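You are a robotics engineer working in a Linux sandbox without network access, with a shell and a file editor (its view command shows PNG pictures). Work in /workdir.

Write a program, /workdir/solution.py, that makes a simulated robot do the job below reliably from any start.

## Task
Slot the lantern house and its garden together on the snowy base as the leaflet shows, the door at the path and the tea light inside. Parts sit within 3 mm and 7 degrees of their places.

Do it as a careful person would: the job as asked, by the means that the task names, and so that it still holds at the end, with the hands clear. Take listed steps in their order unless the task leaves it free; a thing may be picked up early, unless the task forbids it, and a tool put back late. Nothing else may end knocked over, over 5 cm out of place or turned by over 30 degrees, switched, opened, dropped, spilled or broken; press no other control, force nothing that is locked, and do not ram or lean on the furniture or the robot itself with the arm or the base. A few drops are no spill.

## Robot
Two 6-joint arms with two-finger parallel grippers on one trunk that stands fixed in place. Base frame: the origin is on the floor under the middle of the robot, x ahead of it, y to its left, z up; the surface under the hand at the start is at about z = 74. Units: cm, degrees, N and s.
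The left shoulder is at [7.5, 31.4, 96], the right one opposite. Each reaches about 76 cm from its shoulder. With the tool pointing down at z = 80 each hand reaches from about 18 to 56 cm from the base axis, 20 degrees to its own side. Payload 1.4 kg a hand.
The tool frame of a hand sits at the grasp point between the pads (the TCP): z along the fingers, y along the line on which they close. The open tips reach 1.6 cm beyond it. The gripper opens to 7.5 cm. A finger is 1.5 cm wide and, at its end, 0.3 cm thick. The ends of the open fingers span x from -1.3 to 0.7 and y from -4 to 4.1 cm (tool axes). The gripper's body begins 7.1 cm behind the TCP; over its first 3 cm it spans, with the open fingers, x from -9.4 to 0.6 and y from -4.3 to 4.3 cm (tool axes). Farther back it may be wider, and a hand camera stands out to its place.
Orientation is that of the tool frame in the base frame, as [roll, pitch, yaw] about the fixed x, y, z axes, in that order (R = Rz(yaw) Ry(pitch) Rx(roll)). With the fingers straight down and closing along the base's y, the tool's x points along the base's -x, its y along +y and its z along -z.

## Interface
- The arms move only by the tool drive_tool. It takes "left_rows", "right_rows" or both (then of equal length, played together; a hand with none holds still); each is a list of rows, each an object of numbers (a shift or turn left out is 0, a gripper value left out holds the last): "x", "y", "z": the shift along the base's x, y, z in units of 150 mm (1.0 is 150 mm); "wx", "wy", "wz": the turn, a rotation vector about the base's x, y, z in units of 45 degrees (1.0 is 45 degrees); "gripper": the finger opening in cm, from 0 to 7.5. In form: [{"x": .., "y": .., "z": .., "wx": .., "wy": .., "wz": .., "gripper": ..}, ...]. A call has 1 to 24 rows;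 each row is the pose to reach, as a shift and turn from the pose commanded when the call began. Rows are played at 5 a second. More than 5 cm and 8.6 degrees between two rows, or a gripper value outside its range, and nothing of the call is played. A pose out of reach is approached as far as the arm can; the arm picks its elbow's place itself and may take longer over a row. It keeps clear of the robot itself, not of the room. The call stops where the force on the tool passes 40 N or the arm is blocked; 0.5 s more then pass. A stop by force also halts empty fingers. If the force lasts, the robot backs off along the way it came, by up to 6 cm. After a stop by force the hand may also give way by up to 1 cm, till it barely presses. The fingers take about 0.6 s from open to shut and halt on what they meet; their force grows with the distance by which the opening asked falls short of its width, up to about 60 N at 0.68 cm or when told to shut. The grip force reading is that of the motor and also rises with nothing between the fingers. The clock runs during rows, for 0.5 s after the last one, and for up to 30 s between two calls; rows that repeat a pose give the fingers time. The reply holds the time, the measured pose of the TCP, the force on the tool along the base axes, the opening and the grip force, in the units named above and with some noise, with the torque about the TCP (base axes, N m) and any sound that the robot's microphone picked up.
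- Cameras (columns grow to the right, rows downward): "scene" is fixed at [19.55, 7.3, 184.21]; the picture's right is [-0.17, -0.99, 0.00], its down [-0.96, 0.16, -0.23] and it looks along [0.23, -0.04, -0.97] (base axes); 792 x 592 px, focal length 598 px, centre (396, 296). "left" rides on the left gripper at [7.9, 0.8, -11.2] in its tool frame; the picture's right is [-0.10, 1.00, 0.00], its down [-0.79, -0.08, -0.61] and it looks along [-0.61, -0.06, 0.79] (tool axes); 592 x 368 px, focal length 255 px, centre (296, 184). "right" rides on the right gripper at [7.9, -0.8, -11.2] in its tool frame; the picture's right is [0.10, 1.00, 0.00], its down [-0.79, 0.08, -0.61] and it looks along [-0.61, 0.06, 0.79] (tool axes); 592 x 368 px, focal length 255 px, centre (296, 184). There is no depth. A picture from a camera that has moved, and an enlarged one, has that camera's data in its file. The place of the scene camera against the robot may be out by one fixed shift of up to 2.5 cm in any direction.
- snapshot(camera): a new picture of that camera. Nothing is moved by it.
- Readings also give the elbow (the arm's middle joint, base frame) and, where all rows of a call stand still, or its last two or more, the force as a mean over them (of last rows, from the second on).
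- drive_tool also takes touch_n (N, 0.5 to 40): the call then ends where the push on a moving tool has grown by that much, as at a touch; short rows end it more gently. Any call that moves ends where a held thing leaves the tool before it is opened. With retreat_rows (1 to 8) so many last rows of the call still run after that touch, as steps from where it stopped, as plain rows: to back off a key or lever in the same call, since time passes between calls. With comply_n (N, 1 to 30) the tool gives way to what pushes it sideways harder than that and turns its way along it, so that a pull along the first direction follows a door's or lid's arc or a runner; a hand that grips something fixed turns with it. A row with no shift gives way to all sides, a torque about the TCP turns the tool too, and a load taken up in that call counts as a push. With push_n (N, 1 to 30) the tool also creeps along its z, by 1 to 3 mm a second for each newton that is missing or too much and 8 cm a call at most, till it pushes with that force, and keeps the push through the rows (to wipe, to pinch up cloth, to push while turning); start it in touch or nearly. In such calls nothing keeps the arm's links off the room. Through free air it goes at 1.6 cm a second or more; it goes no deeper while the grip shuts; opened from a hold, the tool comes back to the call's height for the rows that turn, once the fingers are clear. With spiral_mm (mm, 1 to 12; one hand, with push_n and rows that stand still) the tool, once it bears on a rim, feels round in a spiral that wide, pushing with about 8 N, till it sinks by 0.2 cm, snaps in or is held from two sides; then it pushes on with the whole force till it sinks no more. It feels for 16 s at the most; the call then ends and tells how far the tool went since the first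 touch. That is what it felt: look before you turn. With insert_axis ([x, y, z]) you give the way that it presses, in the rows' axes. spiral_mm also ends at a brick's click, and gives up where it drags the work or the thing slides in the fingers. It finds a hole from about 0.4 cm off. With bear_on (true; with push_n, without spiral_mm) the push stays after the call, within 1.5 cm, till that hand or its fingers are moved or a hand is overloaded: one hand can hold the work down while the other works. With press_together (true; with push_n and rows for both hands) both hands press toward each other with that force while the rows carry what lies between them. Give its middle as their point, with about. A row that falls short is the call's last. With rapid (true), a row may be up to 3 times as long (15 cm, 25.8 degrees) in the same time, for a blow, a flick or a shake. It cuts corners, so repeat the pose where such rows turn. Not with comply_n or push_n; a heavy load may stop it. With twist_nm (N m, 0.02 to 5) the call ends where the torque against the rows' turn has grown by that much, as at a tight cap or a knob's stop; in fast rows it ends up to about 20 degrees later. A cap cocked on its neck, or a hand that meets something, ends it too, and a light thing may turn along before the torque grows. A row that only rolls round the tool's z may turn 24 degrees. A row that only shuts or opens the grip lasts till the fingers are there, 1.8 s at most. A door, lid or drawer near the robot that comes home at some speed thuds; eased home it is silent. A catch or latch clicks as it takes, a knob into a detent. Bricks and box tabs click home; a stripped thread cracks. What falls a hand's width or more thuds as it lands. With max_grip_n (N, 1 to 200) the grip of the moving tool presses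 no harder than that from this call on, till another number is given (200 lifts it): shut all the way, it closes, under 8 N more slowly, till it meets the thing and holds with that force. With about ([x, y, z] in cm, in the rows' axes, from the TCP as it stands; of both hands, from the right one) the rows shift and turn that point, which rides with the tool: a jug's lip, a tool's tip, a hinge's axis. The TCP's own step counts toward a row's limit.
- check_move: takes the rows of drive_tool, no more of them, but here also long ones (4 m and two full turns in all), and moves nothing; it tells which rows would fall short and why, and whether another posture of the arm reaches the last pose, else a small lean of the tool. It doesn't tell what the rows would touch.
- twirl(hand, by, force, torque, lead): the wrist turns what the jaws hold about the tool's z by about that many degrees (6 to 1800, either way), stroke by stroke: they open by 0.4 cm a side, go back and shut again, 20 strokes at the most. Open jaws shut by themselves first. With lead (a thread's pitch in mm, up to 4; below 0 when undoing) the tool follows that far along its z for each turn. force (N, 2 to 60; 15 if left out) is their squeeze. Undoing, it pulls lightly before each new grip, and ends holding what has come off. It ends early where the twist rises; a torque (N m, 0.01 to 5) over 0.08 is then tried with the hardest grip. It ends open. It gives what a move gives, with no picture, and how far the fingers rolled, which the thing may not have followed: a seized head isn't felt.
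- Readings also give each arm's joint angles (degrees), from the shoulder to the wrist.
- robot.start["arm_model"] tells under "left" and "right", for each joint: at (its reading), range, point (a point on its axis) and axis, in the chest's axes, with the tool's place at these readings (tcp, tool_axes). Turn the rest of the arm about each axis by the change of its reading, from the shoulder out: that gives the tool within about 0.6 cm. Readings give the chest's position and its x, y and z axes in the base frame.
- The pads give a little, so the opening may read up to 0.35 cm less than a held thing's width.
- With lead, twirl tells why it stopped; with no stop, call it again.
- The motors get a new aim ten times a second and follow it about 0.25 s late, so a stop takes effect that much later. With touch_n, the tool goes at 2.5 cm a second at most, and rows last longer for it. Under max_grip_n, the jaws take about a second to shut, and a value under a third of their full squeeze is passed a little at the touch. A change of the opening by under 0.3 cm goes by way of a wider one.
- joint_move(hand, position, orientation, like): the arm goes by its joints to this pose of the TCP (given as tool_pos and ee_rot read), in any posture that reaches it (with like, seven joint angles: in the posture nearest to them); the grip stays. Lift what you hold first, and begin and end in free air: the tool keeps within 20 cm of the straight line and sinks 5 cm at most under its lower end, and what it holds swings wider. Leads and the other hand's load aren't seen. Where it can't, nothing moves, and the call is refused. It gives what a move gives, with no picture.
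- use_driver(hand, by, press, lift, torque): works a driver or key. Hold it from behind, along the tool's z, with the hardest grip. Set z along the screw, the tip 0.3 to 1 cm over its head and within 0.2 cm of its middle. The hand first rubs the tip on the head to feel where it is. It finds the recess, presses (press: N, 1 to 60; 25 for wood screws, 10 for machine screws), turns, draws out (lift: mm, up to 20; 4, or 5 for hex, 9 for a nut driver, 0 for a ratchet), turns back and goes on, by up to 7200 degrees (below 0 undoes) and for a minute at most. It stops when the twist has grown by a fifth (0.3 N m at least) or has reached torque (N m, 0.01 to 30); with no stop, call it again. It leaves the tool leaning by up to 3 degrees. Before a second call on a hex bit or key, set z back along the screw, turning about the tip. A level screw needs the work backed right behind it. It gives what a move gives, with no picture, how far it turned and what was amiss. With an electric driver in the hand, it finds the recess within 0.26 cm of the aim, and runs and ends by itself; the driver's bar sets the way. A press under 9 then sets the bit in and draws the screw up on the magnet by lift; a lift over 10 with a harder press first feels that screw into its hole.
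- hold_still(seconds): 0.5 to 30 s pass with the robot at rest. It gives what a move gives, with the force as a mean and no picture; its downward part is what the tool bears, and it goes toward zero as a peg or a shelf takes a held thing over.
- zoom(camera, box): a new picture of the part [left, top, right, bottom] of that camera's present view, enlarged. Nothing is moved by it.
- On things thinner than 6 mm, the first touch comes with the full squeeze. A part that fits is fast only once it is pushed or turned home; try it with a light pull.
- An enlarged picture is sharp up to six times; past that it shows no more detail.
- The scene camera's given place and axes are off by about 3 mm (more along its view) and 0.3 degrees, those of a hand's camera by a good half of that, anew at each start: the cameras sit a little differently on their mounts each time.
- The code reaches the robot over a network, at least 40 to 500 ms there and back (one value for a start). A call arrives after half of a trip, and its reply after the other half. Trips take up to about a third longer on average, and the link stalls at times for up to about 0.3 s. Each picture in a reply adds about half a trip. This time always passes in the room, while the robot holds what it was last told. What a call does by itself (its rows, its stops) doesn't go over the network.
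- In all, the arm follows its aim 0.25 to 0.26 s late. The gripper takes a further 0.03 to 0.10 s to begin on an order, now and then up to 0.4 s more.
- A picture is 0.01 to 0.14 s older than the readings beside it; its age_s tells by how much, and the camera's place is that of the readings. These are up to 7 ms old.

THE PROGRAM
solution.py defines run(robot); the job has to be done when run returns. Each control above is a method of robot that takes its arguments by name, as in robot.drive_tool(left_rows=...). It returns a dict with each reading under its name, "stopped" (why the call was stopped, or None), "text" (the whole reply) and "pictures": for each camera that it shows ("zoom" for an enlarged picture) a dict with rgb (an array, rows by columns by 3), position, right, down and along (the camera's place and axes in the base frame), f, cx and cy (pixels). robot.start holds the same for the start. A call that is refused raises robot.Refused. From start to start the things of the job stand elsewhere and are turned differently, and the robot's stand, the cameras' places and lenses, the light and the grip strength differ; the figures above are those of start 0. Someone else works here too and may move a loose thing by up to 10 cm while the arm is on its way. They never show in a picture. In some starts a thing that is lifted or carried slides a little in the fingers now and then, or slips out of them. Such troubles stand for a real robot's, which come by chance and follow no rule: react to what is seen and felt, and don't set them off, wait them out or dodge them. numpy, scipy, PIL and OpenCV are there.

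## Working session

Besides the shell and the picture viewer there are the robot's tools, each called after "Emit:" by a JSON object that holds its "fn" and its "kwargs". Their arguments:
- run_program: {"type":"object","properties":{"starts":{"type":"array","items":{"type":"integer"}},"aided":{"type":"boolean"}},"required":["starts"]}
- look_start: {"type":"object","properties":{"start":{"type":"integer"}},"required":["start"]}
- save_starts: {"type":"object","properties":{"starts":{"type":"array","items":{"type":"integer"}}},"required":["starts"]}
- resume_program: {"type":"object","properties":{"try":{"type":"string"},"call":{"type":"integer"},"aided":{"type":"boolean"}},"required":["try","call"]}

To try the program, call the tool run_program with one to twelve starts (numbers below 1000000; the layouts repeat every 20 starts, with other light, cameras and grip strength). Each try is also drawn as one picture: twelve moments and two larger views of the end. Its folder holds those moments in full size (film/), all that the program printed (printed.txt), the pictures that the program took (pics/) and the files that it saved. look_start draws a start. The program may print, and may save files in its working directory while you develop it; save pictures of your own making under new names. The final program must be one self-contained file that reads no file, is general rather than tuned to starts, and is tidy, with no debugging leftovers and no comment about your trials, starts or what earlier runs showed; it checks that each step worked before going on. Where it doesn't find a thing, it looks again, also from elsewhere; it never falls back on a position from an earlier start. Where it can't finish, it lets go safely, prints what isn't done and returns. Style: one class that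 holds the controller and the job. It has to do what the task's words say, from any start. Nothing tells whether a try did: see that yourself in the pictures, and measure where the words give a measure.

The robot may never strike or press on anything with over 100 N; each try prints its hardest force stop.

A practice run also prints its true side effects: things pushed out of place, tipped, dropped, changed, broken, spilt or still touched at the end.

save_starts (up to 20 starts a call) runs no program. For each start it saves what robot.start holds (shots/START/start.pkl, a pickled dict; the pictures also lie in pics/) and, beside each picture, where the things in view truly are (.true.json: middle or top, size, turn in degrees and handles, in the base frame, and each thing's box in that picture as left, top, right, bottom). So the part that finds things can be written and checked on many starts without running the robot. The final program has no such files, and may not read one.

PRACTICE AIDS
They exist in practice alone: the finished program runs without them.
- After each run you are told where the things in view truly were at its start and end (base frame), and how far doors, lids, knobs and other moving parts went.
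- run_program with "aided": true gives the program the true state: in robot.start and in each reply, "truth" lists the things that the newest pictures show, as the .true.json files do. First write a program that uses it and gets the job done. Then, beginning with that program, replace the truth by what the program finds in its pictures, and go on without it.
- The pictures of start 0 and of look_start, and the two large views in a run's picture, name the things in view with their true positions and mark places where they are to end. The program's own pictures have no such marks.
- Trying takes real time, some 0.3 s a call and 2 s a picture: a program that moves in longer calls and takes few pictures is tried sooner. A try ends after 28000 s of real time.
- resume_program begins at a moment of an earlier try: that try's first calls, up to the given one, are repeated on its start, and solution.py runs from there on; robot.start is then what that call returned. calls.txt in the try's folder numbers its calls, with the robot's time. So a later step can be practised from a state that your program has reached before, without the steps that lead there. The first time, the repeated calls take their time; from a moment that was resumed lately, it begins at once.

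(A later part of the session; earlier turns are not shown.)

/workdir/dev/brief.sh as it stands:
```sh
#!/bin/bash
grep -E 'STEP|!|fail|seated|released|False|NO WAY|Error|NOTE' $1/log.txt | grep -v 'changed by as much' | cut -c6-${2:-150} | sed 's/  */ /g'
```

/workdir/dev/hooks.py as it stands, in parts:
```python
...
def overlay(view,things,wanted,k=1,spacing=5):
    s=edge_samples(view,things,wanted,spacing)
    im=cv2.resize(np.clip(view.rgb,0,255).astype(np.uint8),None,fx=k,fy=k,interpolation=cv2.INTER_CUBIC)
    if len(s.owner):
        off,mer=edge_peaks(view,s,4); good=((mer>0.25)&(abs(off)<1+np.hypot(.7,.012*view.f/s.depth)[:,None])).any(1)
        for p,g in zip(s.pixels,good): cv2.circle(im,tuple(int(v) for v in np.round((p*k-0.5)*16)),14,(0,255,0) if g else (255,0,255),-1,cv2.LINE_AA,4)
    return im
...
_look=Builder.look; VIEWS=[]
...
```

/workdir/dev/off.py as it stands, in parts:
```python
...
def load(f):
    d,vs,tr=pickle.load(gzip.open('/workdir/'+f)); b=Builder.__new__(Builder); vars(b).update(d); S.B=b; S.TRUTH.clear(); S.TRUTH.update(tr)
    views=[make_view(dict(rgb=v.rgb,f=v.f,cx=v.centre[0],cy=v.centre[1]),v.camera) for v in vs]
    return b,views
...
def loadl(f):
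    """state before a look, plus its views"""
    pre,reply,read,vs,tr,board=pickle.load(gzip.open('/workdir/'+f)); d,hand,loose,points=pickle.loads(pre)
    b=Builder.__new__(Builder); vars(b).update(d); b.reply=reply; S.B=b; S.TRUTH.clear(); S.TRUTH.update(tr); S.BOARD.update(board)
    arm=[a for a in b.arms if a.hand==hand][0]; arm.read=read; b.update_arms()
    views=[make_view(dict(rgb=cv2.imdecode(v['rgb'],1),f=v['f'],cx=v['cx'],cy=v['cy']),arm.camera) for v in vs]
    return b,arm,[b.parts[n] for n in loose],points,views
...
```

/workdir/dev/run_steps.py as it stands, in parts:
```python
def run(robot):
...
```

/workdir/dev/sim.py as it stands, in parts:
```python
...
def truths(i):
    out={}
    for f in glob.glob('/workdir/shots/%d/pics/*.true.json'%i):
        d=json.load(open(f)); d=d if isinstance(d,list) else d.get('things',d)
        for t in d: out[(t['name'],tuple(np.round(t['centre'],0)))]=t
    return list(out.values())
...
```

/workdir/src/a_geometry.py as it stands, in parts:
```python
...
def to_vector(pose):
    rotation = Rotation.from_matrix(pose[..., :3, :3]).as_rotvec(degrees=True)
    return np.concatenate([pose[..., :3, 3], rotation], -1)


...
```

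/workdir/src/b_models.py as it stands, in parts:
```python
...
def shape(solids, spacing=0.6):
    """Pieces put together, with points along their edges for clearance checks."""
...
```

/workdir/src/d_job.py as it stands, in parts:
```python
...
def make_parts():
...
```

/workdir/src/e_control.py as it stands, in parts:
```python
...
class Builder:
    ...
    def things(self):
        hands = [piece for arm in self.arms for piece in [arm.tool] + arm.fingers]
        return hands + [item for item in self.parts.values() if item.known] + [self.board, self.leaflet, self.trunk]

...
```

```bash
cd /workdir; echo == 23; dev/brief.sh runs/012_start23 110 | sed -n '1,9p';  echo == 24; dev/brief.sh runs/012_start24 110 | grep -A30 'STEP roof' | grep -v seated | head -9; grep -B3 -A1 'fence is not' runs/012_start24/log.txt | head -5 | cut -c1-170; echo == 34; dev/brief.sh runs/012_start34 110 | grep -A5 -m1 'STEP roof'; grep -B4 'base is not' runs/012_start34/log.txt | head -5| cut -c1-170; echo == 32;  dev/brief.sh runs/012_start32 110 | grep -A8 -m1 'STEP roof'; dev/brief.sh runs/012_start32 110 | grep -A12 -m1 'STEP second tabbed'; echo == 37;  dev/brief.sh runs/012_start37 110 | grep -A6 -m1 'STEP roof'
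```

```text
== 23
c42 STEP slide None [-0.24 3.08 2.23 -0.01 0. -4.88] [-0.24 3.08 2.23 -0.01 0. -4.88] []
c42 STEP tea light base left 2.1 [ 0.14 0. 0.85 0. -20. 0. ]
c62 ! heard: thud
c62 NOTE the tea light slipped out of the fingers
c111 NOTE the tea light was not found
c153 NOTE no hand can bring the tea light to its place
c164 NOTE no hand can bring the tea light to its place
c176 STEP door wall base left 4.0 [ 1.5 0. 4.6 0. -0. 0. ]
c219 seated [-0.05 -0.02 -0.16 -0.12 0.24 0.06] F [-0.1, 1.1, 5.0]
== 24
c500 STEP roof base right 1.4 [ -0.3 0. 5.4 0. -0. 180. ]
c574 released [ 0.64 -0.22 0.14 -0.05 -0.37 0.34] 0.85
c574 STEP roof base left 0.8 [ -0.3 0. 5.4 15.69 -0. 179.32]
c627 released [-0.55 0.29 0.2 0.11 0.51 -0.32] 0.80
c627 STEP roof base left 0.8 [ -0.3 0. 5.4 15.69 -0. 179.32]
c678 released [-0.41 0.28 0.17 0.08 0.51 -0.34] 0.79
c678 STEP roof base left 0.8 [ -0.3 0. 5.4 15.69 -0. 179.32]
c725 released [-0.52 0.25 0.17 0.01 0.46 -0.47] 0.80
c725 STEP first tabbed half base left 0.7 [ 0. 0. 5.7 0. -10. 0. ]
3051 c1072 STEP fence base left 0.7 [  0.     0.     2.2   15.69  -0.   179.32]
3062 c1077   look left True [-0.05 -0.1  -0.    0.1   0.42  0.22] board 0.94/658
3062 c1077        fence 0.03/332 [ 0.  0.  0. -0.  0.  0.] err [-0.15 -0.3   0.27] yaw 118.3/119.2 tilt 1.8/0
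3062 c1077 NOTE the fence is not where it was
3067 c1080   look left True [-0.08 -0.07 -0.04  0.18 -0.18  0.12] board 0.92/401
== 34
c351 STEP roof base right 1.2 [ -0.3 0. 5.4 0. -20. 0. ]
c393 seated [ 0.05 -0.06 0.16 -0.43 -0.14 -0.3 ] F [0.0, -1.0, -0.1]
c399 released [ 0.43 -0.4 0.13 -0.04 -0.4 -0.61] 0.65
c399 STEP roof base left 0.8 [ -0.3 0. 5.4 15.69 -0. 179.32]
c438 seated [ 0.15 -0.03 0.18 0.13 -0.22 0.16] F [-1.6, 0.3, 2.5]
c444 released [-0.48 0.3 0.16 0.24 0.5 -0.28] 0.75
2227 c780        base 0.56/289 [-0.01  0.02  0.    0.    0.   -0.25] err [ 0.06 -0.01  0.05] yaw 120.4/120.0 tilt 0.0/0
2228 c780   hover [ 0.18 -0.06  0.11  0.37  0.05  0.22]
2238 c783   look left True [-0.05  0.08 -0.07  0.24  0.07  0.05] board 0.97/618
2238 c783        base 0.16/291 [ 0.36 -0.31 -0.   -0.    0.    1.83] err [0.14 0.46 0.05] yaw 122.2/120.0 tilt 0.0/0
2239 c783 NOTE the base is not where it was
== 32
c355 STEP roof base right 0.7 [ -0.3 0. 5.4 15.69 -0. 179.32]
c371 ! heard: thud | stopped in row 8 (right hand): the held thing left the tool
c371 NOTE the roof slipped out of the fingers
c388 STEP roof base right 0.7 [ -0.3 0. 5.4 15.69 -0. 179.32]
c421 seated [-0.07 -0.03 -0.1 -0.23 0.2 -0.04] F [0.8, 1.8, 6.9]
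c427 released [-0.09 -0.04 0.01 0.04 -0.32 0.24] 0.75
c427 NOTE no hand can bring the chimney to its place
c440 NOTE no hand can bring the chimney to its place
c452 NOTE no hand can bring the chimney to its place
c547 STEP second tabbed half base left 0.9 [ 0. 0. 5.7 15.69 -0. 179.32]
c589 seated [ 0.04 0.12 0.87 0.22 -0.06 -0.04] F [-1.3, 0.8, 2.2]
c603 seated [ 0.05 0.07 0.89 -0.05 -0.15 -0.18] F [0.7, -0.7, 1.6]
c620 seated [ 0.1 0.27 0.89 -0.11 -0.23 -0.03] F [-0.1, 0.8, -0.2]
c641 seated [-0.06 -0.09 0.75 -0.39 0.02 0.17] F [-0.1, 0.4, -0.3]
c655 seated [ 0.16 0.05 0.87 0.1 -0.02 -0.2 ] F [0.4, -0.5, 0.6]
c676 seated [-0. 0.14 0.85 0.01 -0.46 -0.17] F [0.9, -0.5, 0.3]
c677 NOTE the second tabbed half did not go in
c690 STEP second tabbed half base left 0.6 [ -0.09 0.04 5.47 -15.79 1.55 -179.26]
c712 seated [-0. 0.03 0.84 -0.08 -0.18 -0.27] F [-0.5, 0.7, -0.1]
c729 seated [ 0.05 0.02 0.8 0.04 -0.04 -0.1 ] F [1.7, -1.2, 3.1]
c750 seated [ 0.21 0.18 0.8 0.03 -0.22 -0.26] F [1.5, -0.8, 2.1]
c767 seated [ 0.06 -0.12 0.83 -0.03 -0.06 0.1 ] F [0.4, -0.1, 2.4]
== 37
c365 STEP roof board right 3.1 [ -0.3 0. 5.4 46.59 -0. 173.87]
c410 seated [-0.13 0.13 0.11 0.64 0.34 0.23] F [-1.2, -0.4, 2.9]
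c411 ! heard: thud
c416 released [ 0.06 0.08 0.06 -1.61 2.29 -1.07] 0.01
c416 STEP roof base left 1.1 [ -0.3 0. 5.4 31.26 -0. 177.27]
c422 NOTE the roof is not where it was
c457 NOTE the roof was not found
```

```bash
cd /workdir; export OMP_NUM_THREADS=1; grep -B7 'c574   released' runs/012_start24/log.txt | cut -c1-170; cat > /tmp/v.py <<'EOF'
import sys; sys.path.insert(0,'/workdir')
from dev.off import *
ims=[]
for f in sys.argv[1:]:
    b,arm,loose,points,views=loadl(f)
    it=iter(views); b.picture=lambda a:next(it); b.close_up=lambda *a:next(it)
    import time; t=time.time()
    S._look(b,arm,loose,points); print(f,[(i.name,round(i.share,2),to_vector(i.pose)) for i in loose],time.time()-t)
    th=b.things(); want=[t for t in th if t is not b.trunk and 'hand' not in t.name]
    ims.append(np.hstack([overlay(views[0],th,want,1.3)[:478,:769],cv2.resize(overlay(views[-1],th,want,1.3),(769,478))]))
cv2.imwrite('/tmp/m.png',np.vstack(ims)[...,::-1])
EOF
cp /tmp/v.py dev/v.py; python3 dev/v.py runs/012_start24/l572.pk runs/012_start24/l574.pk
```

```text
1738 c568   seated [ 0.23  0.13  0.27  0.1  -0.58  0.1 ] F [-1.6, -1.3, -0.5]
1743 c572   look right True [-0.01  0.12  0.03 -0.12 -0.15  0.01] board 0.97/779
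1743 c572        base 1.00/175 [ 0.01  0.02  0.   -0.    0.    0.01] err [-0.01  0.06  0.05] yaw 119.1/119.2 tilt 0.0/0
1743 c572        second gable 0.85/5 [-0.02  0.01  0.01  0.12 -0.01 -0.01] err [ 0.1  -0.04 -0.06] yaw 29.8/29.2 tilt 0.6/1
1743 c572        roof 0.87/449 [ 0.29  0.03  0.17  0.   -0.96  0.32] err [-0.04  0.09  0.12] yaw 119.4/119.2 tilt 1.0/0
1748 c574   look left True [ 0.01 -0.02  0.01  0.12  0.1   0.09] board 0.88/494
1748 c574        roof 0.85/433 [ 0.35 -0.24 -0.03 -0.05  0.6   0.03] err [-0.03  0.54  0.09] yaw 119.4/119.2 tilt 0.4/0
1748 c574   released [ 0.64 -0.22  0.14 -0.05 -0.37  0.34] 0.85
runs/012_start24/l572.pk [('base', np.float64(1.0), array([ -6.95,  -0.51,   2.2 ,  -0.  ,  -0.  , 119.05])), ('first gable', np.float64(0.0), array([ -3.63,   2.49,   0.02,  -0.55,   0.53, -89.56])), ('second gable', np.float64(0.85), array([  3.63,   2.51,  -0.06,   0.52,  -0.4 , -89.27])), ('roof', np.float64(0.87), array([ 0.28,  2.51,  4.77,  0.  , -0.96,  0.31]))] 1.739262580871582
runs/012_start24/l574.pk [('roof', np.float64(0.85), array([ 0.64,  2.28,  4.74, -0.05, -0.37,  0.34]))] 1.2179489135742188
```

View /tmp/m.png

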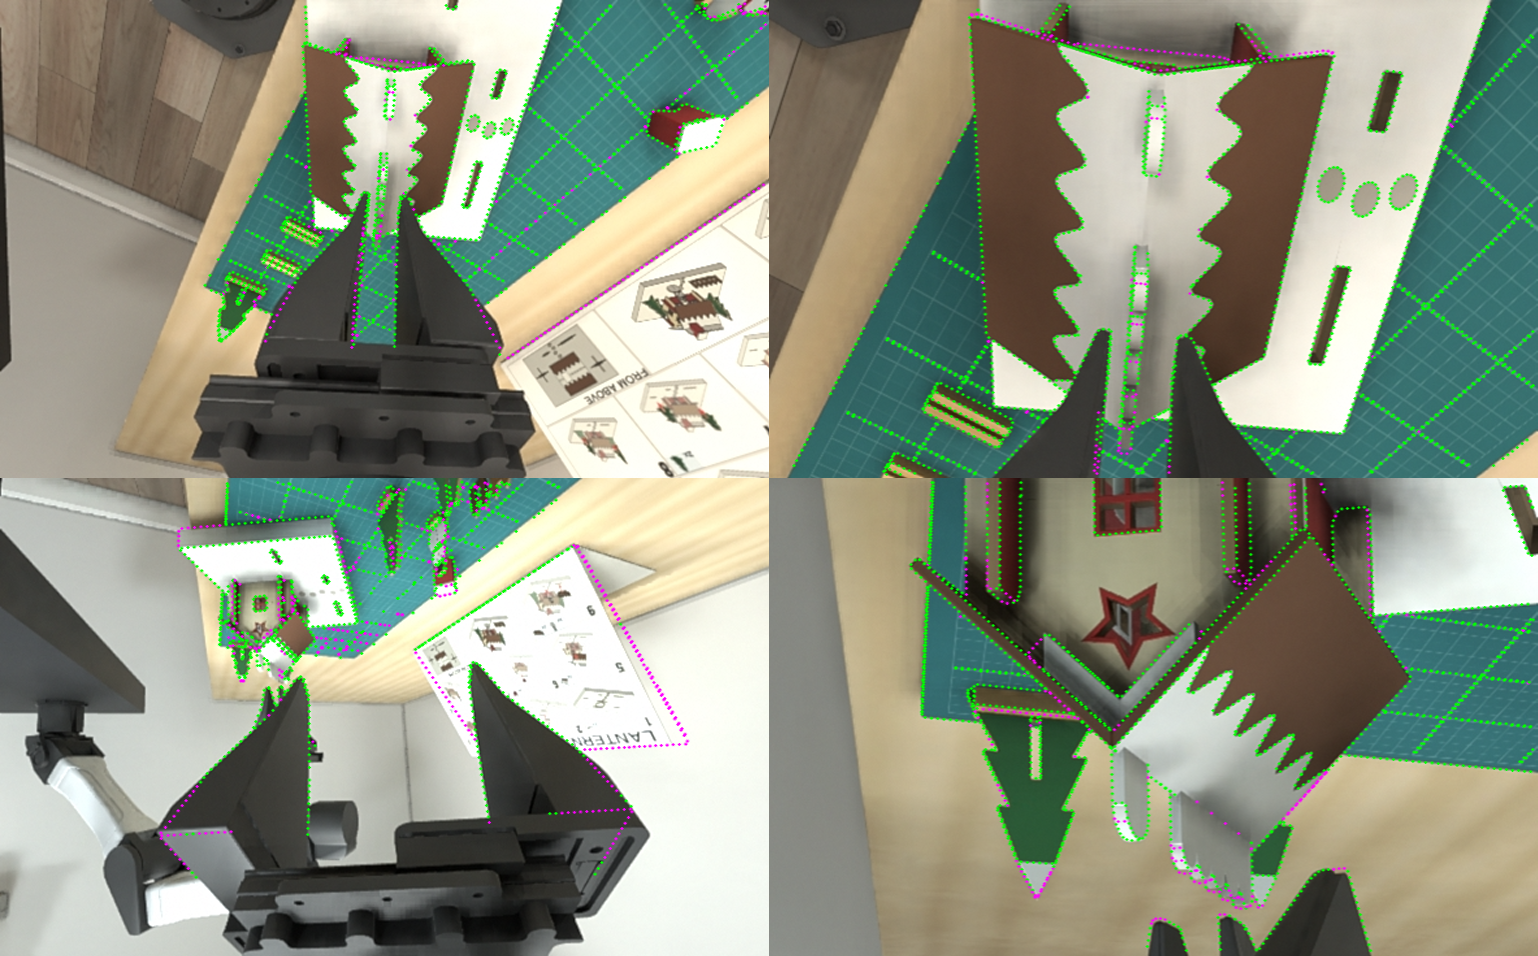

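```bash
cd /workdir; export OMP_NUM_THREADS=1; cat > /tmp/c.py <<'EOF'
import sys; sys.path.insert(0,'/workdir')
from dev.sim import *
seen=set()
P={p.name:p for p in make_parts()}
for t in truths(11):
    if t['name'] not in seen: seen.add(t['name']); print(t['name'],t.get('size'))
for n,p in P.items(): print(n,(p.shape.high-p.shape.low).round(2))
import json
print(json.load(open('/workdir/runs/012_start24/pics/574_zoom.json')))
print(json.load(open('/workdir/runs/012_start24/pics/573_left.json')))
EOF
python3 /tmp/c.py; cat > /tmp/prof.py <<'EOF'
import sys; sys.path.insert(0,'/workdir')
from dev.off import *
import cProfile,pstats
def go():
  for f in ('runs/012_start24/l572.pk','runs/012_start24/l574.pk','runs/012_start24/l1077.pk'):
    b,arm,loose,points,views=loadl(f)
    it=iter(views); b.picture=lambda a:next(it); b.close_up=lambda *a:next(it)
    S._look(b,arm,loose,points)
cProfile.run('go()','/tmp/p.out'); pstats.Stats('/tmp/p.out').sort_stats('tottime').print_stats(12)
EOF
python3 /tmp/prof.py | cut -c1-140 | grep -v '^$'; ls -la runs/012_start24/l574.pk
```

```text
snowy base [22.0, 16.0, 2.7]
battery tea light [3.6, 3.6, 3.4]
door wall [9.6, 0.3, 6.6]
window wall [9.6, 0.3, 6.6]
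gable wall [8.0, 0.3, 9.2]
folded roof [9.4, 9.6, 6.9]
chimney [2.2, 2.6, 4.0]
tabbed tree half [4.8, 0.3, 7.8]
pointed tree half [4.8, 0.3, 8.2]
picket fence [6.7, 0.3, 3.9]
snowman [3.0, 0.3, 6.4]
teal project board [62.0, 30.0, 1.8]
door wall [9.6  0.31 6.6 ]
window wall [9.6  0.31 6.6 ]
first gable [8.   0.31 9.2 ]
second gable [8.   0.31 9.2 ]
first tabbed half [4.8 0.3 7.8]
second tabbed half [4.8 0.3 7.8]
first pointed half [4.8 0.3 8.2]
second pointed half [4.8 0.3 8.2]
snowman [2.98 0.31 6.4 ]
fence [6.68 0.3  3.9 ]
base [22.  16.   2.7]
roof [9.4  9.44 6.75]
chimney [2.2 2.6 4. ]
tea light [3.58 3.58 3.45]
Mon Dec 21 22:50:39 2026    /tmp/p.out
         266745 function calls (259234 primitive calls) in 7.371 seconds
   Ordered by: internal time
   List reduced from 295 to 12 due to restriction <12>
   ncalls  tottime  percall  cumtime  percall filename:lineno(function)
       36    2.130    0.059    4.886    0.136 /workdir/solution.py:461(cast)
      816    1.421    0.002    1.421    0.002 {method 'reduceat' of 'numpy.ufunc' objects}
     7194    0.685    0.000    0.685    0.000 {method 'reduce' of 'numpy.ufunc' objects}
       18    0.318    0.018    5.765    0.320 /workdir/solution.py:496(edge_samples)
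      552    0.206    0.000    0.206    0.000 {method 'argmax' of 'numpy.ndarray' objects}
        6    0.172    0.029    7.070    1.178 /workdir/solution.py:609(refine)
     2798    0.143    0.000    0.143    0.000 {method 'astype' of 'numpy.ndarray' objects}
       36    0.134    0.004    0.134    0.004 {method 'argsort' of 'numpy.ndarray' objects}
      144    0.096    0.001    0.518    0.004 /workdir/solution.py:594(linearised)
      465    0.094    0.000    0.245    0.001 /workdir/solution.py:60(to_vector)
     2285    0.091    0.000    0.201    0.000 /workdir/solution.py:23(inv)
-rw-r--r-- 1 agent agent 670222 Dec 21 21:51 runs/012_start24/l574.pkTraceback (most recent call last):
  File "/tmp/c.py", line 9, in <module>
    print(json.load(open('/workdir/runs/012_start24/pics/574_zoom.json')))
                    ~~~~^^^^^^^^^^^^^^^^^^^^^^^^^^^^^^^^^^^^^^^^^^^^^^^^
FileNotFoundError: [Errno 2] No such file or directory: '/workdir/runs/012_start24/pics/574_zoom.json'
```

```bash
cd /workdir; ls; wc -l src/*.py dev/*.py; cat src/a_geometry.py src/b_models.py
```

```text
dev
mont.py
pics
runs
shots
show_truth.py
solution.py
src
src_old
src_v1
start0
   153 src/a_geometry.py
   251 src/b_models.py
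   413 src/c_vision.py
   103 src/d_job.py
   393 src/e_control.py
   371 src/f_handling.py
    79 dev/base0.py
    22 dev/col.py
    20 dev/err7.py
    31 dev/err7b.py
    12 dev/fing.py
    48 dev/fing2.py
    48 dev/fing3.py
    99 dev/hooks.py
    20 dev/off.py
    31 dev/outl.py
    11 dev/outl2.py
    12 dev/ov.py
    23 dev/plan_all.py
    10 dev/pv.py
    23 dev/reg7.py
    20 dev/run_steps.py
     7 dev/run_survey.py
    36 dev/sim.py
    13 dev/step7.py
    21 dev/tall.py
    33 dev/tall2.py
    14 dev/tri.py
    34 dev/troof.py
    41 dev/tune.py
    11 dev/v.py
    34 dev/vis.py
  2437 total
"""Builds the lantern house on its snowy base, step by step as the leaflet shows.

Every part has a solid model. The models are fitted to the edges in the pictures, which gives the
places of the parts and the true place of each hand; each grasp and insertion is aimed by that.
Units: cm and degrees. Poses are 4 x 4 matrices.
"""
from types import SimpleNamespace as Record

import cv2
import numpy as np
from scipy import ndimage
from scipy.linalg import block_diag
from scipy.optimize import least_squares
from scipy.spatial import ConvexHull, KDTree
from scipy.spatial.transform import Rotation

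# ---------------------------------------------------------------------------------------- poses

norm = np.linalg.norm
AROUND = np.r_[np.eye(3), -np.eye(3)]


def inv(pose):
    back = np.swapaxes(pose, -1, -2).copy()
    back[..., :3, 3] = -np.einsum('...ij,...j->...i', back[..., :3, :3], pose[..., :3, 3])
    back[..., 3, :3] = 0
    return back


def shift(x=0.0, y=0.0, z=0.0):
    pose = np.zeros(np.broadcast(x, y, z).shape + (4, 4)) + np.eye(4)
    pose[..., 0, 3], pose[..., 1, 3], pose[..., 2, 3] = x, y, z
    return pose


def turn(axis, degrees):
    i, j = {'x': (1, 2), 'y': (2, 0), 'z': (0, 1)}[axis]
    cos, sin = np.cos(np.radians(degrees)), np.sin(np.radians(degrees))
    pose = np.zeros(np.shape(degrees) + (4, 4)) + np.eye(4)
    pose[..., i, i], pose[..., i, j], pose[..., j, i], pose[..., j, j] = cos, -sin, sin, cos
    return pose


def planar(x, y, z, yaw):
    return shift(x, y, z) @ turn('z', yaw)


def raised(pose, height):
    return shift(z=height) @ pose


def from_vector(vector):
    """The pose of a shift and a rotation vector."""
    vector = np.asarray(vector, float)
    pose = shift(vector[..., 0], vector[..., 1], vector[..., 2])
    pose[..., :3, :3] = Rotation.from_rotvec(vector[..., 3:], degrees=True).as_matrix()
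    return pose


def to_vector(pose):
    rotation = Rotation.from_matrix(pose[..., :3, :3]).as_rotvec(degrees=True)
    return np.concatenate([pose[..., :3, 3], rotation], -1)


def tidy(pose):
    return from_vector(to_vector(pose))


def apply(pose, points):
    return np.asarray(points, float) @ np.swapaxes(pose[..., :3, :3], -1, -2) + pose[..., None, :3, 3]


def yaw_of(pose):
    return np.degrees(np.arctan2(pose[..., 1, 0], pose[..., 0, 0]))


def tilt_of(pose):
    return np.degrees(np.arccos(np.clip(pose[..., 2, 2], -1, 1)))


def wrap(degrees):
    return (degrees + 180) % 360 - 180


def apart(a, b):
    """Distance and angle between two poses."""
    vector = to_vector(inv(a) @ b)
    return norm(vector[..., :3], axis=-1), norm(vector[..., 3:], axis=-1)


def between(start, goal, shares):
    """Poses at these shares of the straight way."""
    vector = to_vector(inv(start) @ goal)
    return start @ from_vector(np.outer(shares, vector))


def row_shares(start, goal, step, degrees):
    distance, angle = apart(start, goal)
    count = int(max(1, np.ceil(distance / step), np.ceil(angle / degrees)))
    return np.arange(1, count + 1) / count


# ------------------------------------------------------------------------------------- the arms

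SIDE = {'left': 1, 'right': -1}
SHOULDER_X, SHOULDER_Y, SHOULDER_Z, SHOULDER_OUT = 6.0, 30.0, 96.0, 2.0
UPPER_ARM, FOREARM, WRIST, STRAIGHT_ELBOW = 26.4, 25.225, 7.4, 13.78
ARM_REACH = 45.0
WRIST_TO_TCP = shift(4.4, 0, 16.63)
FINGERTIP = 1.6
FINGERS_DOWN = turn('y', 180)
JOINT_LOW = np.array([-100, -40, 21, -60, 25, -118])
JOINT_HIGH = np.array([100, 110, 160, 88, 155, 118])


def forward(hand, joints):
    """Tool pose for joint angles (any leading shape)."""
    side = SIDE[hand]
    swing, shoulder, elbow, pitch, lean, roll = np.moveaxis(np.asarray(joints, float), -1, 0)
    return (shift(SHOULDER_X, side * SHOULDER_Y, SHOULDER_Z) @ turn('z', -side * swing) @ shift(SHOULDER_OUT)
            @ turn('y', shoulder) @ shift(z=UPPER_ARM) @ turn('y', elbow - STRAIGHT_ELBOW) @ shift(z=FOREARM)
            @ turn('y', pitch + STRAIGHT_ELBOW - 180) @ shift(z=-WRIST) @ turn('x', side * (lean - 90))
            @ turn('z', side * roll) @ FINGERS_DOWN @ WRIST_TO_TCP)


def inverse(hand, pose):
    """Joint angles for tool poses; the elbow comes out straight where the arm is too short."""
    side = SIDE[hand]
    wrist = pose @ inv(WRIST_TO_TCP) @ FINGERS_DOWN
    x, y, z = np.moveaxis(wrist[..., :3, 3] - [SHOULDER_X, side * SHOULDER_Y, SHOULDER_Z], -1, 0)
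    swing = np.degrees(np.arctan2(y, x))
    local = turn('z', -swing) @ wrist
    out = np.arctan2(-local[..., 0, 2], local[..., 2, 2])
    lean = np.degrees(np.arcsin(np.clip(-local[..., 1, 2], -1, 1)))
    roll = np.degrees(np.arctan2(local[..., 1, 0], local[..., 1, 1]))
    reach, rise = np.hypot(x, y) - SHOULDER_OUT - WRIST * np.sin(out), z + WRIST * np.cos(out)
    cos = (reach ** 2 + rise ** 2 - UPPER_ARM ** 2 - FOREARM ** 2) / (2 * UPPER_ARM * FOREARM)
    bend = np.arccos(np.clip(cos, -1, 1))
    shoulder = 90 - np.degrees(np.arctan2(rise, reach)
                               + np.arctan2(FOREARM * np.sin(bend), UPPER_ARM + FOREARM * np.cos(bend)))
    elbow = STRAIGHT_ELBOW + np.degrees(bend)
    return np.stack([-side * swing, shoulder, elbow, 180 - np.degrees(out) - shoulder - elbow,
                     90 + side * lean, side * roll], -1)


def joint_margin(joints):
    return np.minimum(joints - JOINT_LOW, JOINT_HIGH - joints).min(-1)


def hand_pose(x, y, z, heading=0.0, tilt=0.0):
    """A tool pose whose camera looks along the heading, with the fingers tilted that way."""
    return planar(x, y, z, heading) @ turn('y', -tilt) @ FINGERS_DOWN


# ----------------------------------------------------------------------------- models of things

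# The world's origin is the middle of the board's top, with y along its length, to the robot's left.
BOARD_OVER_FLOOR, TABLE_Z, BOARD_HALF, BASE_HEIGHT, PLY = 74.9, -0.9, (14.95, 30.95), 2.2, 0.3
OAK, TEAL, GRID, WHITE = (207, 180, 142), (50, 97, 97), (85, 130, 128), (235, 229, 220)
SLOT, STONE, CREAM, WOOD = (70, 55, 40), (175, 165, 150), (232, 216, 170), (205, 168, 120)
RED, GREEN, BEIGE, BROWN = (155, 56, 48), (54, 90, 52), (190, 176, 142), (130, 90, 70)
TAN, BLACK, FLAME = (145, 106, 72), (50, 50, 50), (240, 160, 50)


def solid(points, colour, rim=None, decal=False):
    """A convex piece; the faces that don't look along y have the rim's colour."""
    points = np.asarray(points, float)
    hull = ConvexHull(points)
    _, first, face = np.unique(hull.equations.round(4) + 0.0, axis=0, return_index=True, return_inverse=True)
    planes, face = hull.equations[first], face.ravel()
    edges = [np.delete(hull.simplices[i], k) for i, row in enumerate(hull.neighbors)
             for k, j in enumerate(row) if i < j and face[i] != face[j]]
    colours = np.where(abs(planes[:, 1:2]) > 0.99, colour, rim or colour)
    return Record(points=points[hull.vertices], planes=planes, edges=points[np.array(edges)],
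                  colours=colours, decal=decal)


def prism(outline, axis, low, high, colour, rim=None, decal=False):
    points = [np.insert(np.asarray(outline, float), axis, level, axis=1) for level in (low, high)]
    return solid(np.vstack(points), colour, rim, decal)


def rectangle(left, right, low, high):
    return [(left, low), (right, low), (right, high), (left, high)]


def ellipse(x, y, rx, ry, count=16):
    angles = (np.arange(count) + 0.5) * 2 * np.pi / count
    grow = 2 / (1 + np.cos(np.pi / count))
    return np.c_[x + grow * rx * np.cos(angles), y + grow * ry * np.sin(angles)]


def mirrored(outline):
    return [(-x, z) for x, z in outline]


def symmetric(outline):
    return list(outline) + mirrored(outline)


def ply(outline, colour, rim=WOOD):
    return prism(outline, 1, -PLY / 2, PLY / 2, colour, rim)


def ply_pair(outline, colour):
    return [ply(outline, colour), ply(mirrored(outline), colour)]


def tab(half, colour, rim=WOOD):
    return ply(symmetric([(half - 0.2, 0), (half, 0.25), (half, 1)]), colour, rim)


def printed(outline, colour):
    """A mark on both faces of a plate."""
    return prism(outline, 1, -PLY / 2 - 0.005, PLY / 2 + 0.005, colour, decal=True)


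def paint(outline, colour):
    return prism(outline, 2, -0.01, 0.003, colour, decal=True)


def shape(solids, spacing=0.6):
    """Pieces put together, with points along their edges for clearance checks."""
    edges = np.vstack([s.edges for s in solids])
    bodies = [s for s in solids if not s.decal]
    skin = np.vstack([np.linspace(a, b, int(norm(b - a) / spacing) + 2) for s in bodies for a, b in s.edges])
    skin = skin[np.unique(np.floor(skin / (spacing / 2)), axis=0, return_index=True)[1]]

    def packed(pieces):
        return np.vstack([s.planes for s in pieces]), np.cumsum([0] + [len(s.planes) for s in pieces[:-1]])

    corners = np.vstack([s.points for s in solids])
    return Record(edges=edges, drawn=packed(solids), body=packed(bodies), skin=skin,
                  colours=np.vstack([s.colours for s in solids]), low=corners.min(0), high=corners.max(0),
                  corners=corners[ConvexHull(corners).vertices])


def wall_shape(door):
    if door:
        marks = [np.vstack([ellipse(0, 4, 0.87, 0.87), rectangle(-0.87, 0.87, 1.13, 4)])]
        marks += [rectangle(x - 0.845, x + 0.845, 3.43, 5.37) for x in (-2.1, 2.1)]
    else:
        marks = [rectangle(x - 0.845, x + 0.845, 3, 4.94) for x in (-1.9, 0, 1.9)]
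    return shape([tab(2.4, RED), ply(rectangle(-4.8, 4.8, 1, 3.75), RED),
                  ply(symmetric([(3.42, 3.75), (3.42, 6.2), (3.22, 6.6)]), RED)]
                 + ply_pair([(3.78, 3.75), (4.8, 3.75), (4.8, 6.6), (3.98, 6.6), (3.78, 6.2)], RED)
                 + [printed(mark, WHITE) for mark in marks])


def gable_shape():
    return shape([ply(symmetric([(4, 2.8), (4, 5.2), (0, 9.2)]), BEIGE),
                  ply(symmetric([(2.42, 0), (2.62, 0.4), (2.62, 2.8)]), BEIGE)]
                 + ply_pair([(3.18, 0), (4, 0), (4, 2.8), (2.98, 2.8), (2.98, 0.4)], BEIGE)
                 + [printed(rectangle(-0.82, 0.82, 2, 3.9), RED)])


def tabbed_tree_shape():
    return shape([tab(1.2, GREEN), ply(symmetric([(2.4, 1), (2.4, 1.3), (1.4, 3.4)]), GREEN),
                  ply(symmetric([(1.9, 3.4), (1.5, 4.35)]), GREEN)]
                 + ply_pair([(0.18, 4.35), (1.5, 4.35), (0.97, 5.6), (0.18, 5.6)], GREEN)
                 + ply_pair([(0.18, 5.6), (1.4, 5.6), (0.67, 7.8), (0.38, 7.8), (0.18, 7.4)], GREEN))


def pointed_tree_shape():
    return shape(ply_pair([(0.38, 0), (2.4, 0), (2.4, 0.3), (1.4, 2.4), (0.18, 2.4), (0.18, 0.4)], GREEN)
                 + ply_pair([(0.18, 2.4), (1.9, 2.4), (1.48, 3.4), (0.18, 3.4)], GREEN)
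                 + [ply(symmetric([(1.48, 3.4), (0.97, 4.6)]), GREEN), ply(symmetric([(1.4, 4.6), (0.67, 6.8)]), GREEN),
                    ply(symmetric([(0.67, 6.8), (0, 8.2)]), WHITE)])


def fence_shape():
    picket = np.array(symmetric([(0.34, 1), (0.34, 3.45), (0, 3.9)]))
    return shape([tab(2.2, TAN), ply(rectangle(-3.34, 3.34, 1, 1.35), TAN), ply(rectangle(-3.34, 3.34, 2.6, 3), TAN)]
                 + [ply(picket + (x, 0), TAN) for x in np.linspace(-3, 3, 6)])


def snowman_shape():
    return shape([tab(0.9, WHITE), ply(ellipse(0, 2.05, 1.5, 1.5, 20), WHITE), ply(ellipse(0, 4.15, 1.05, 1.05), WHITE),
                  ply(rectangle(-0.95, 0.95, 5, 5.25), BLACK), ply(rectangle(-0.6, 0.6, 5.25, 6.4), BLACK),
                  printed(symmetric([(0.75, 3.15), (0.7, 3.52)]), RED)])


def light_shape():
    flame = [(x, y, z) for x, y in ellipse(0, 0, 0.36, 0.36, 8) for z in (2.3, 2.65)] + [(0, 0, 3.45), (0, 0, 1.6)]
    return shape([prism(ellipse(0, 0, 1.8, 1.8, 24), 2, 0, 1.6, WHITE), solid(flame, FLAME)])


ROOF_INSIDE, ROOF_RIDGE, CHIMNEY_X = 4.6, 5.0, 2.0


def roof_shape():
    """Its origin lies on the table when it stands on its eaves; x runs along the ridge."""
    solids = []
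    for s in (1, -1):
        def snow(corners, s=s):
            points = [(np.clip(x, -4.7, 4.7), s * y, ROOF_RIDGE - y + rise) for x, y in corners for rise in (-0.01, 0.005)]
            return solid(points, WHITE, decal=True)

        solids.append(prism([(0, ROOF_INSIDE), (0, ROOF_RIDGE), (s * 4.72, 0.28), (s * 4.52, 0.08)], 0, -4.7, 4.7, BROWN))
        solids.append(snow(rectangle(-4.7, 4.7, 0, 1.49)))
        solids += [snow(np.array(symmetric([(0.68, 1.49), (0.12, 2.22)])) + (x, 0)) for x in np.linspace(-4.7, 4.7, 7)]
        solids += [prism([(0, ROOF_INSIDE), (s * 2.18, 2.42), (s * 1.7, 1.94), (0, 3.64)], 0, x - 0.12, x + 0.12, WHITE)
                   for x in (-4.12, 4.12)]
    for x, radius in [(x, 0.51) for x in np.linspace(-3.64, 0.44, 5)] + [(3.73, 0.67)]:
        top = [(x + radius * np.cos(a), 6.85 - radius + radius * np.sin(a)) for a in np.linspace(0, np.pi, 6)]
        solids.append(ply([(x - radius, 4.8), (x + radius, 4.8)] + top, WHITE, WHITE))
    return shape(solids)


def chimney_shape():
    legs = [prism([(s * 1.2, 0), (s * 1.2, 3.7), (0, 3.7), (0, 1.2)], 0, -1, 1, RED) for s in (1, -1)]
    return shape(legs + [prism(rectangle(-1.1, 1.1, -1.3, 1.3), 2, 3.7, 4, WHITE)])


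RING_Y = 2.5
SLOTS = {'door wall': (0, -0.3, 4.88), 'window wall': (0, 5.3, 4.88), 'left': (-8.3, 3.5, 2.48),
         'right': (8.3, -1.2, 2.48), 'snowman': (3, -5.6, 1.88), 'fence': (-5.2, -5.8, 4.48)}


def base_shape():
    """Its origin lies in the middle of its top; the path leads toward -y."""
    outer, inner = ellipse(0, RING_Y, 2.15, 2.15, 20), ellipse(0, RING_Y, 1.88, 1.88, 20)
    stones = [(0, -1.7), (-0.4, -3.1), (0.1, -4.5), (-0.3, -5.9), (0.1, -7.2)]
    return shape([prism(rectangle(-11, 11, -8, 8), 2, -BASE_HEIGHT, 0, WHITE)]
                 + [paint(rectangle(x - size / 2, x + size / 2, y - 0.32, y + 0.32), SLOT) for x, y, size in SLOTS.values()]
                 + [paint(ellipse(x, y, 0.64, 0.47, 10), STONE) for x, y in stones]
                 + [prism([outer[i - 1], outer[i], inner[i], inner[i - 1]], 2, 0, 0.5, CREAM) for i in range(20)], 1.0)


# Where each flat part stands on the board (x, y, yaw), and the length of its rack.
RACKS = {'door wall': (-12, 21.5, -90, 4.8), 'window wall': (-6.5, 21.5, -90, 4.8),
         'first gable': (-9, -16.5, 0, 4.0), 'second gable': (-9, -21.7, 0, 4.0),
         'first tabbed half': (-1, 17.5, -90, 2.4), 'second tabbed half': (-1, 26, -90, 2.4),
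         'first pointed half': (-2.5, -27.2, 0, 4.4), 'second pointed half': (-11, -27.2, 0, 4.4),
         'snowman': (5, 17, -90, 1.8), 'fence': (5, 25.5, -90, 4.4)}
RACK_POINTS = np.vstack([apply(planar(x, y, 0, yaw), [(u, v, 0) for u, v in rectangle(-size / 2, size / 2, -0.7, 0.7)])
                         for x, y, yaw, size in RACKS.values()])


def board_shape():
    x, y = BOARD_HALF
    solids = [prism(rectangle(-x, x, -y, y), 2, low, high, colour)
              for low, high, colour in ((-0.1, 0, TEAL), (TABLE_Z, -0.1, TAN))]
    solids += [paint(rectangle(x - 0.05, x + 0.05, -30, 30), GRID) for x in range(-10, 11, 5)]
    solids += [paint(rectangle(-14, 14, y - 0.05, y + 0.05), GRID) for y in range(-25, 26, 5)]
    for x, y, yaw, length in RACKS.values():
        for s in (1, -1):
            outline = [(u, s * v, 0) for u, v in rectangle(-length / 2, length / 2, 0.2, 0.68)]
            solids.append(prism(apply(planar(x, y, 0, yaw), outline)[:, :2], 2, 0, 0.8, WOOD))
    return shape(solids, 5.0)


def leaflet_shape():
    """Its origin lies in the middle of its foot; it leans toward +x."""
    return shape([prism([(0, 0.2), (18.9, 26.5), (19.2, 26.3), (0.3, 0)], 1, -21, 21, WHITE)], 3.0)


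def finger_shape(side):
    """In the tool's axes, with the pad's tip at y = 0."""
    levels = [(1.6, -0.58, 0, 0.24), (1.45, -0.73, 0.02, 0.31), (-1.05, -3.17, 0.13, 0.76), (-4.0, -5.38, 0.23, 2.0),
              (-6.3, -9.0, 0.3, 2.4)]
    rings = [[(x, side * y, z) for x in (0.6, back) for y in (inner, outer)] for z, back, inner, outer in levels]
    return shape([solid(a + b, BLACK) for a, b in zip(rings, rings[1:])])


def hand_shape():
    """The gripper's body, the wrist, and the camera on its bracket, in the tool's axes."""
    return shape([prism(rectangle(-9.5, 0.7, -4.4, 4.4), 2, -10.1, -6.6, BLACK),
                  prism(ellipse(-4.4, 0, 3.2, 3.2, 8), 2, -16, -10.1, BLACK),
                  prism(ellipse(-4.4, 0, 4.6, 4.6, 8), 2, -24, -16, BLACK),
                  prism(rectangle(-1.5, 9, -1.5, 1.5), 2, -15.5, -12.8, BLACK),
                  prism(rectangle(6.2, 10.2, -2.5, 2.5), 2, -14, -10, BLACK)], 1.5)


def trunk_shape():
    """The robot's cross-beam and shoulders."""
    return shape([prism(rectangle(-5, 16.5, -46, 46), 2, 70, 87, BLACK)]
                 + [prism(ellipse(SHOULDER_X, s * SHOULDER_Y, 8, 8, 8), 2, 88, 104, BLACK) for s in (1, -1)], 4.0)


def ground(points):
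    return np.where((abs(points[..., :2]) < BOARD_HALF).all(-1), 0, TABLE_Z)


def distance_to(model, points, limit=3.0):
    """The least distance of each set of points from a shape; above the limit it is only a lower bound."""
    distance = np.maximum(model.low - points, points - model.high).max(-1)
    near = distance < limit
    if near.any():
        planes, starts = model.body
        beyond = planes[:, :3].astype(np.float32) @ points[near].T.astype(np.float32) + planes[:, 3:].astype(np.float32)
        distance[near] = np.maximum(distance[near], np.maximum.reduceat(beyond, starts).min(0))
    return distance.min(-1)


def clearance(model, poses, other, other_pose):
    """The gap between a shape at each of the poses and another shape, up to 3 cm."""
    relative, gap = inv(other_pose) @ poses, np.full(len(poses), 3.0)
    corners = apply(relative, model.corners)
    near = np.flatnonzero(np.maximum(other.low - corners.max(1), corners.min(1) - other.high).max(1) < 3)
    for some in np.array_split(near, len(near) // 50 + 1) if len(near) else ():
        gap[some] = np.minimum(distance_to(other, apply(relative[some], model.skin)),
                               distance_to(model, apply(inv(relative[some]), other.skin)))
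    return np.minimum(gap, 3.0)
```

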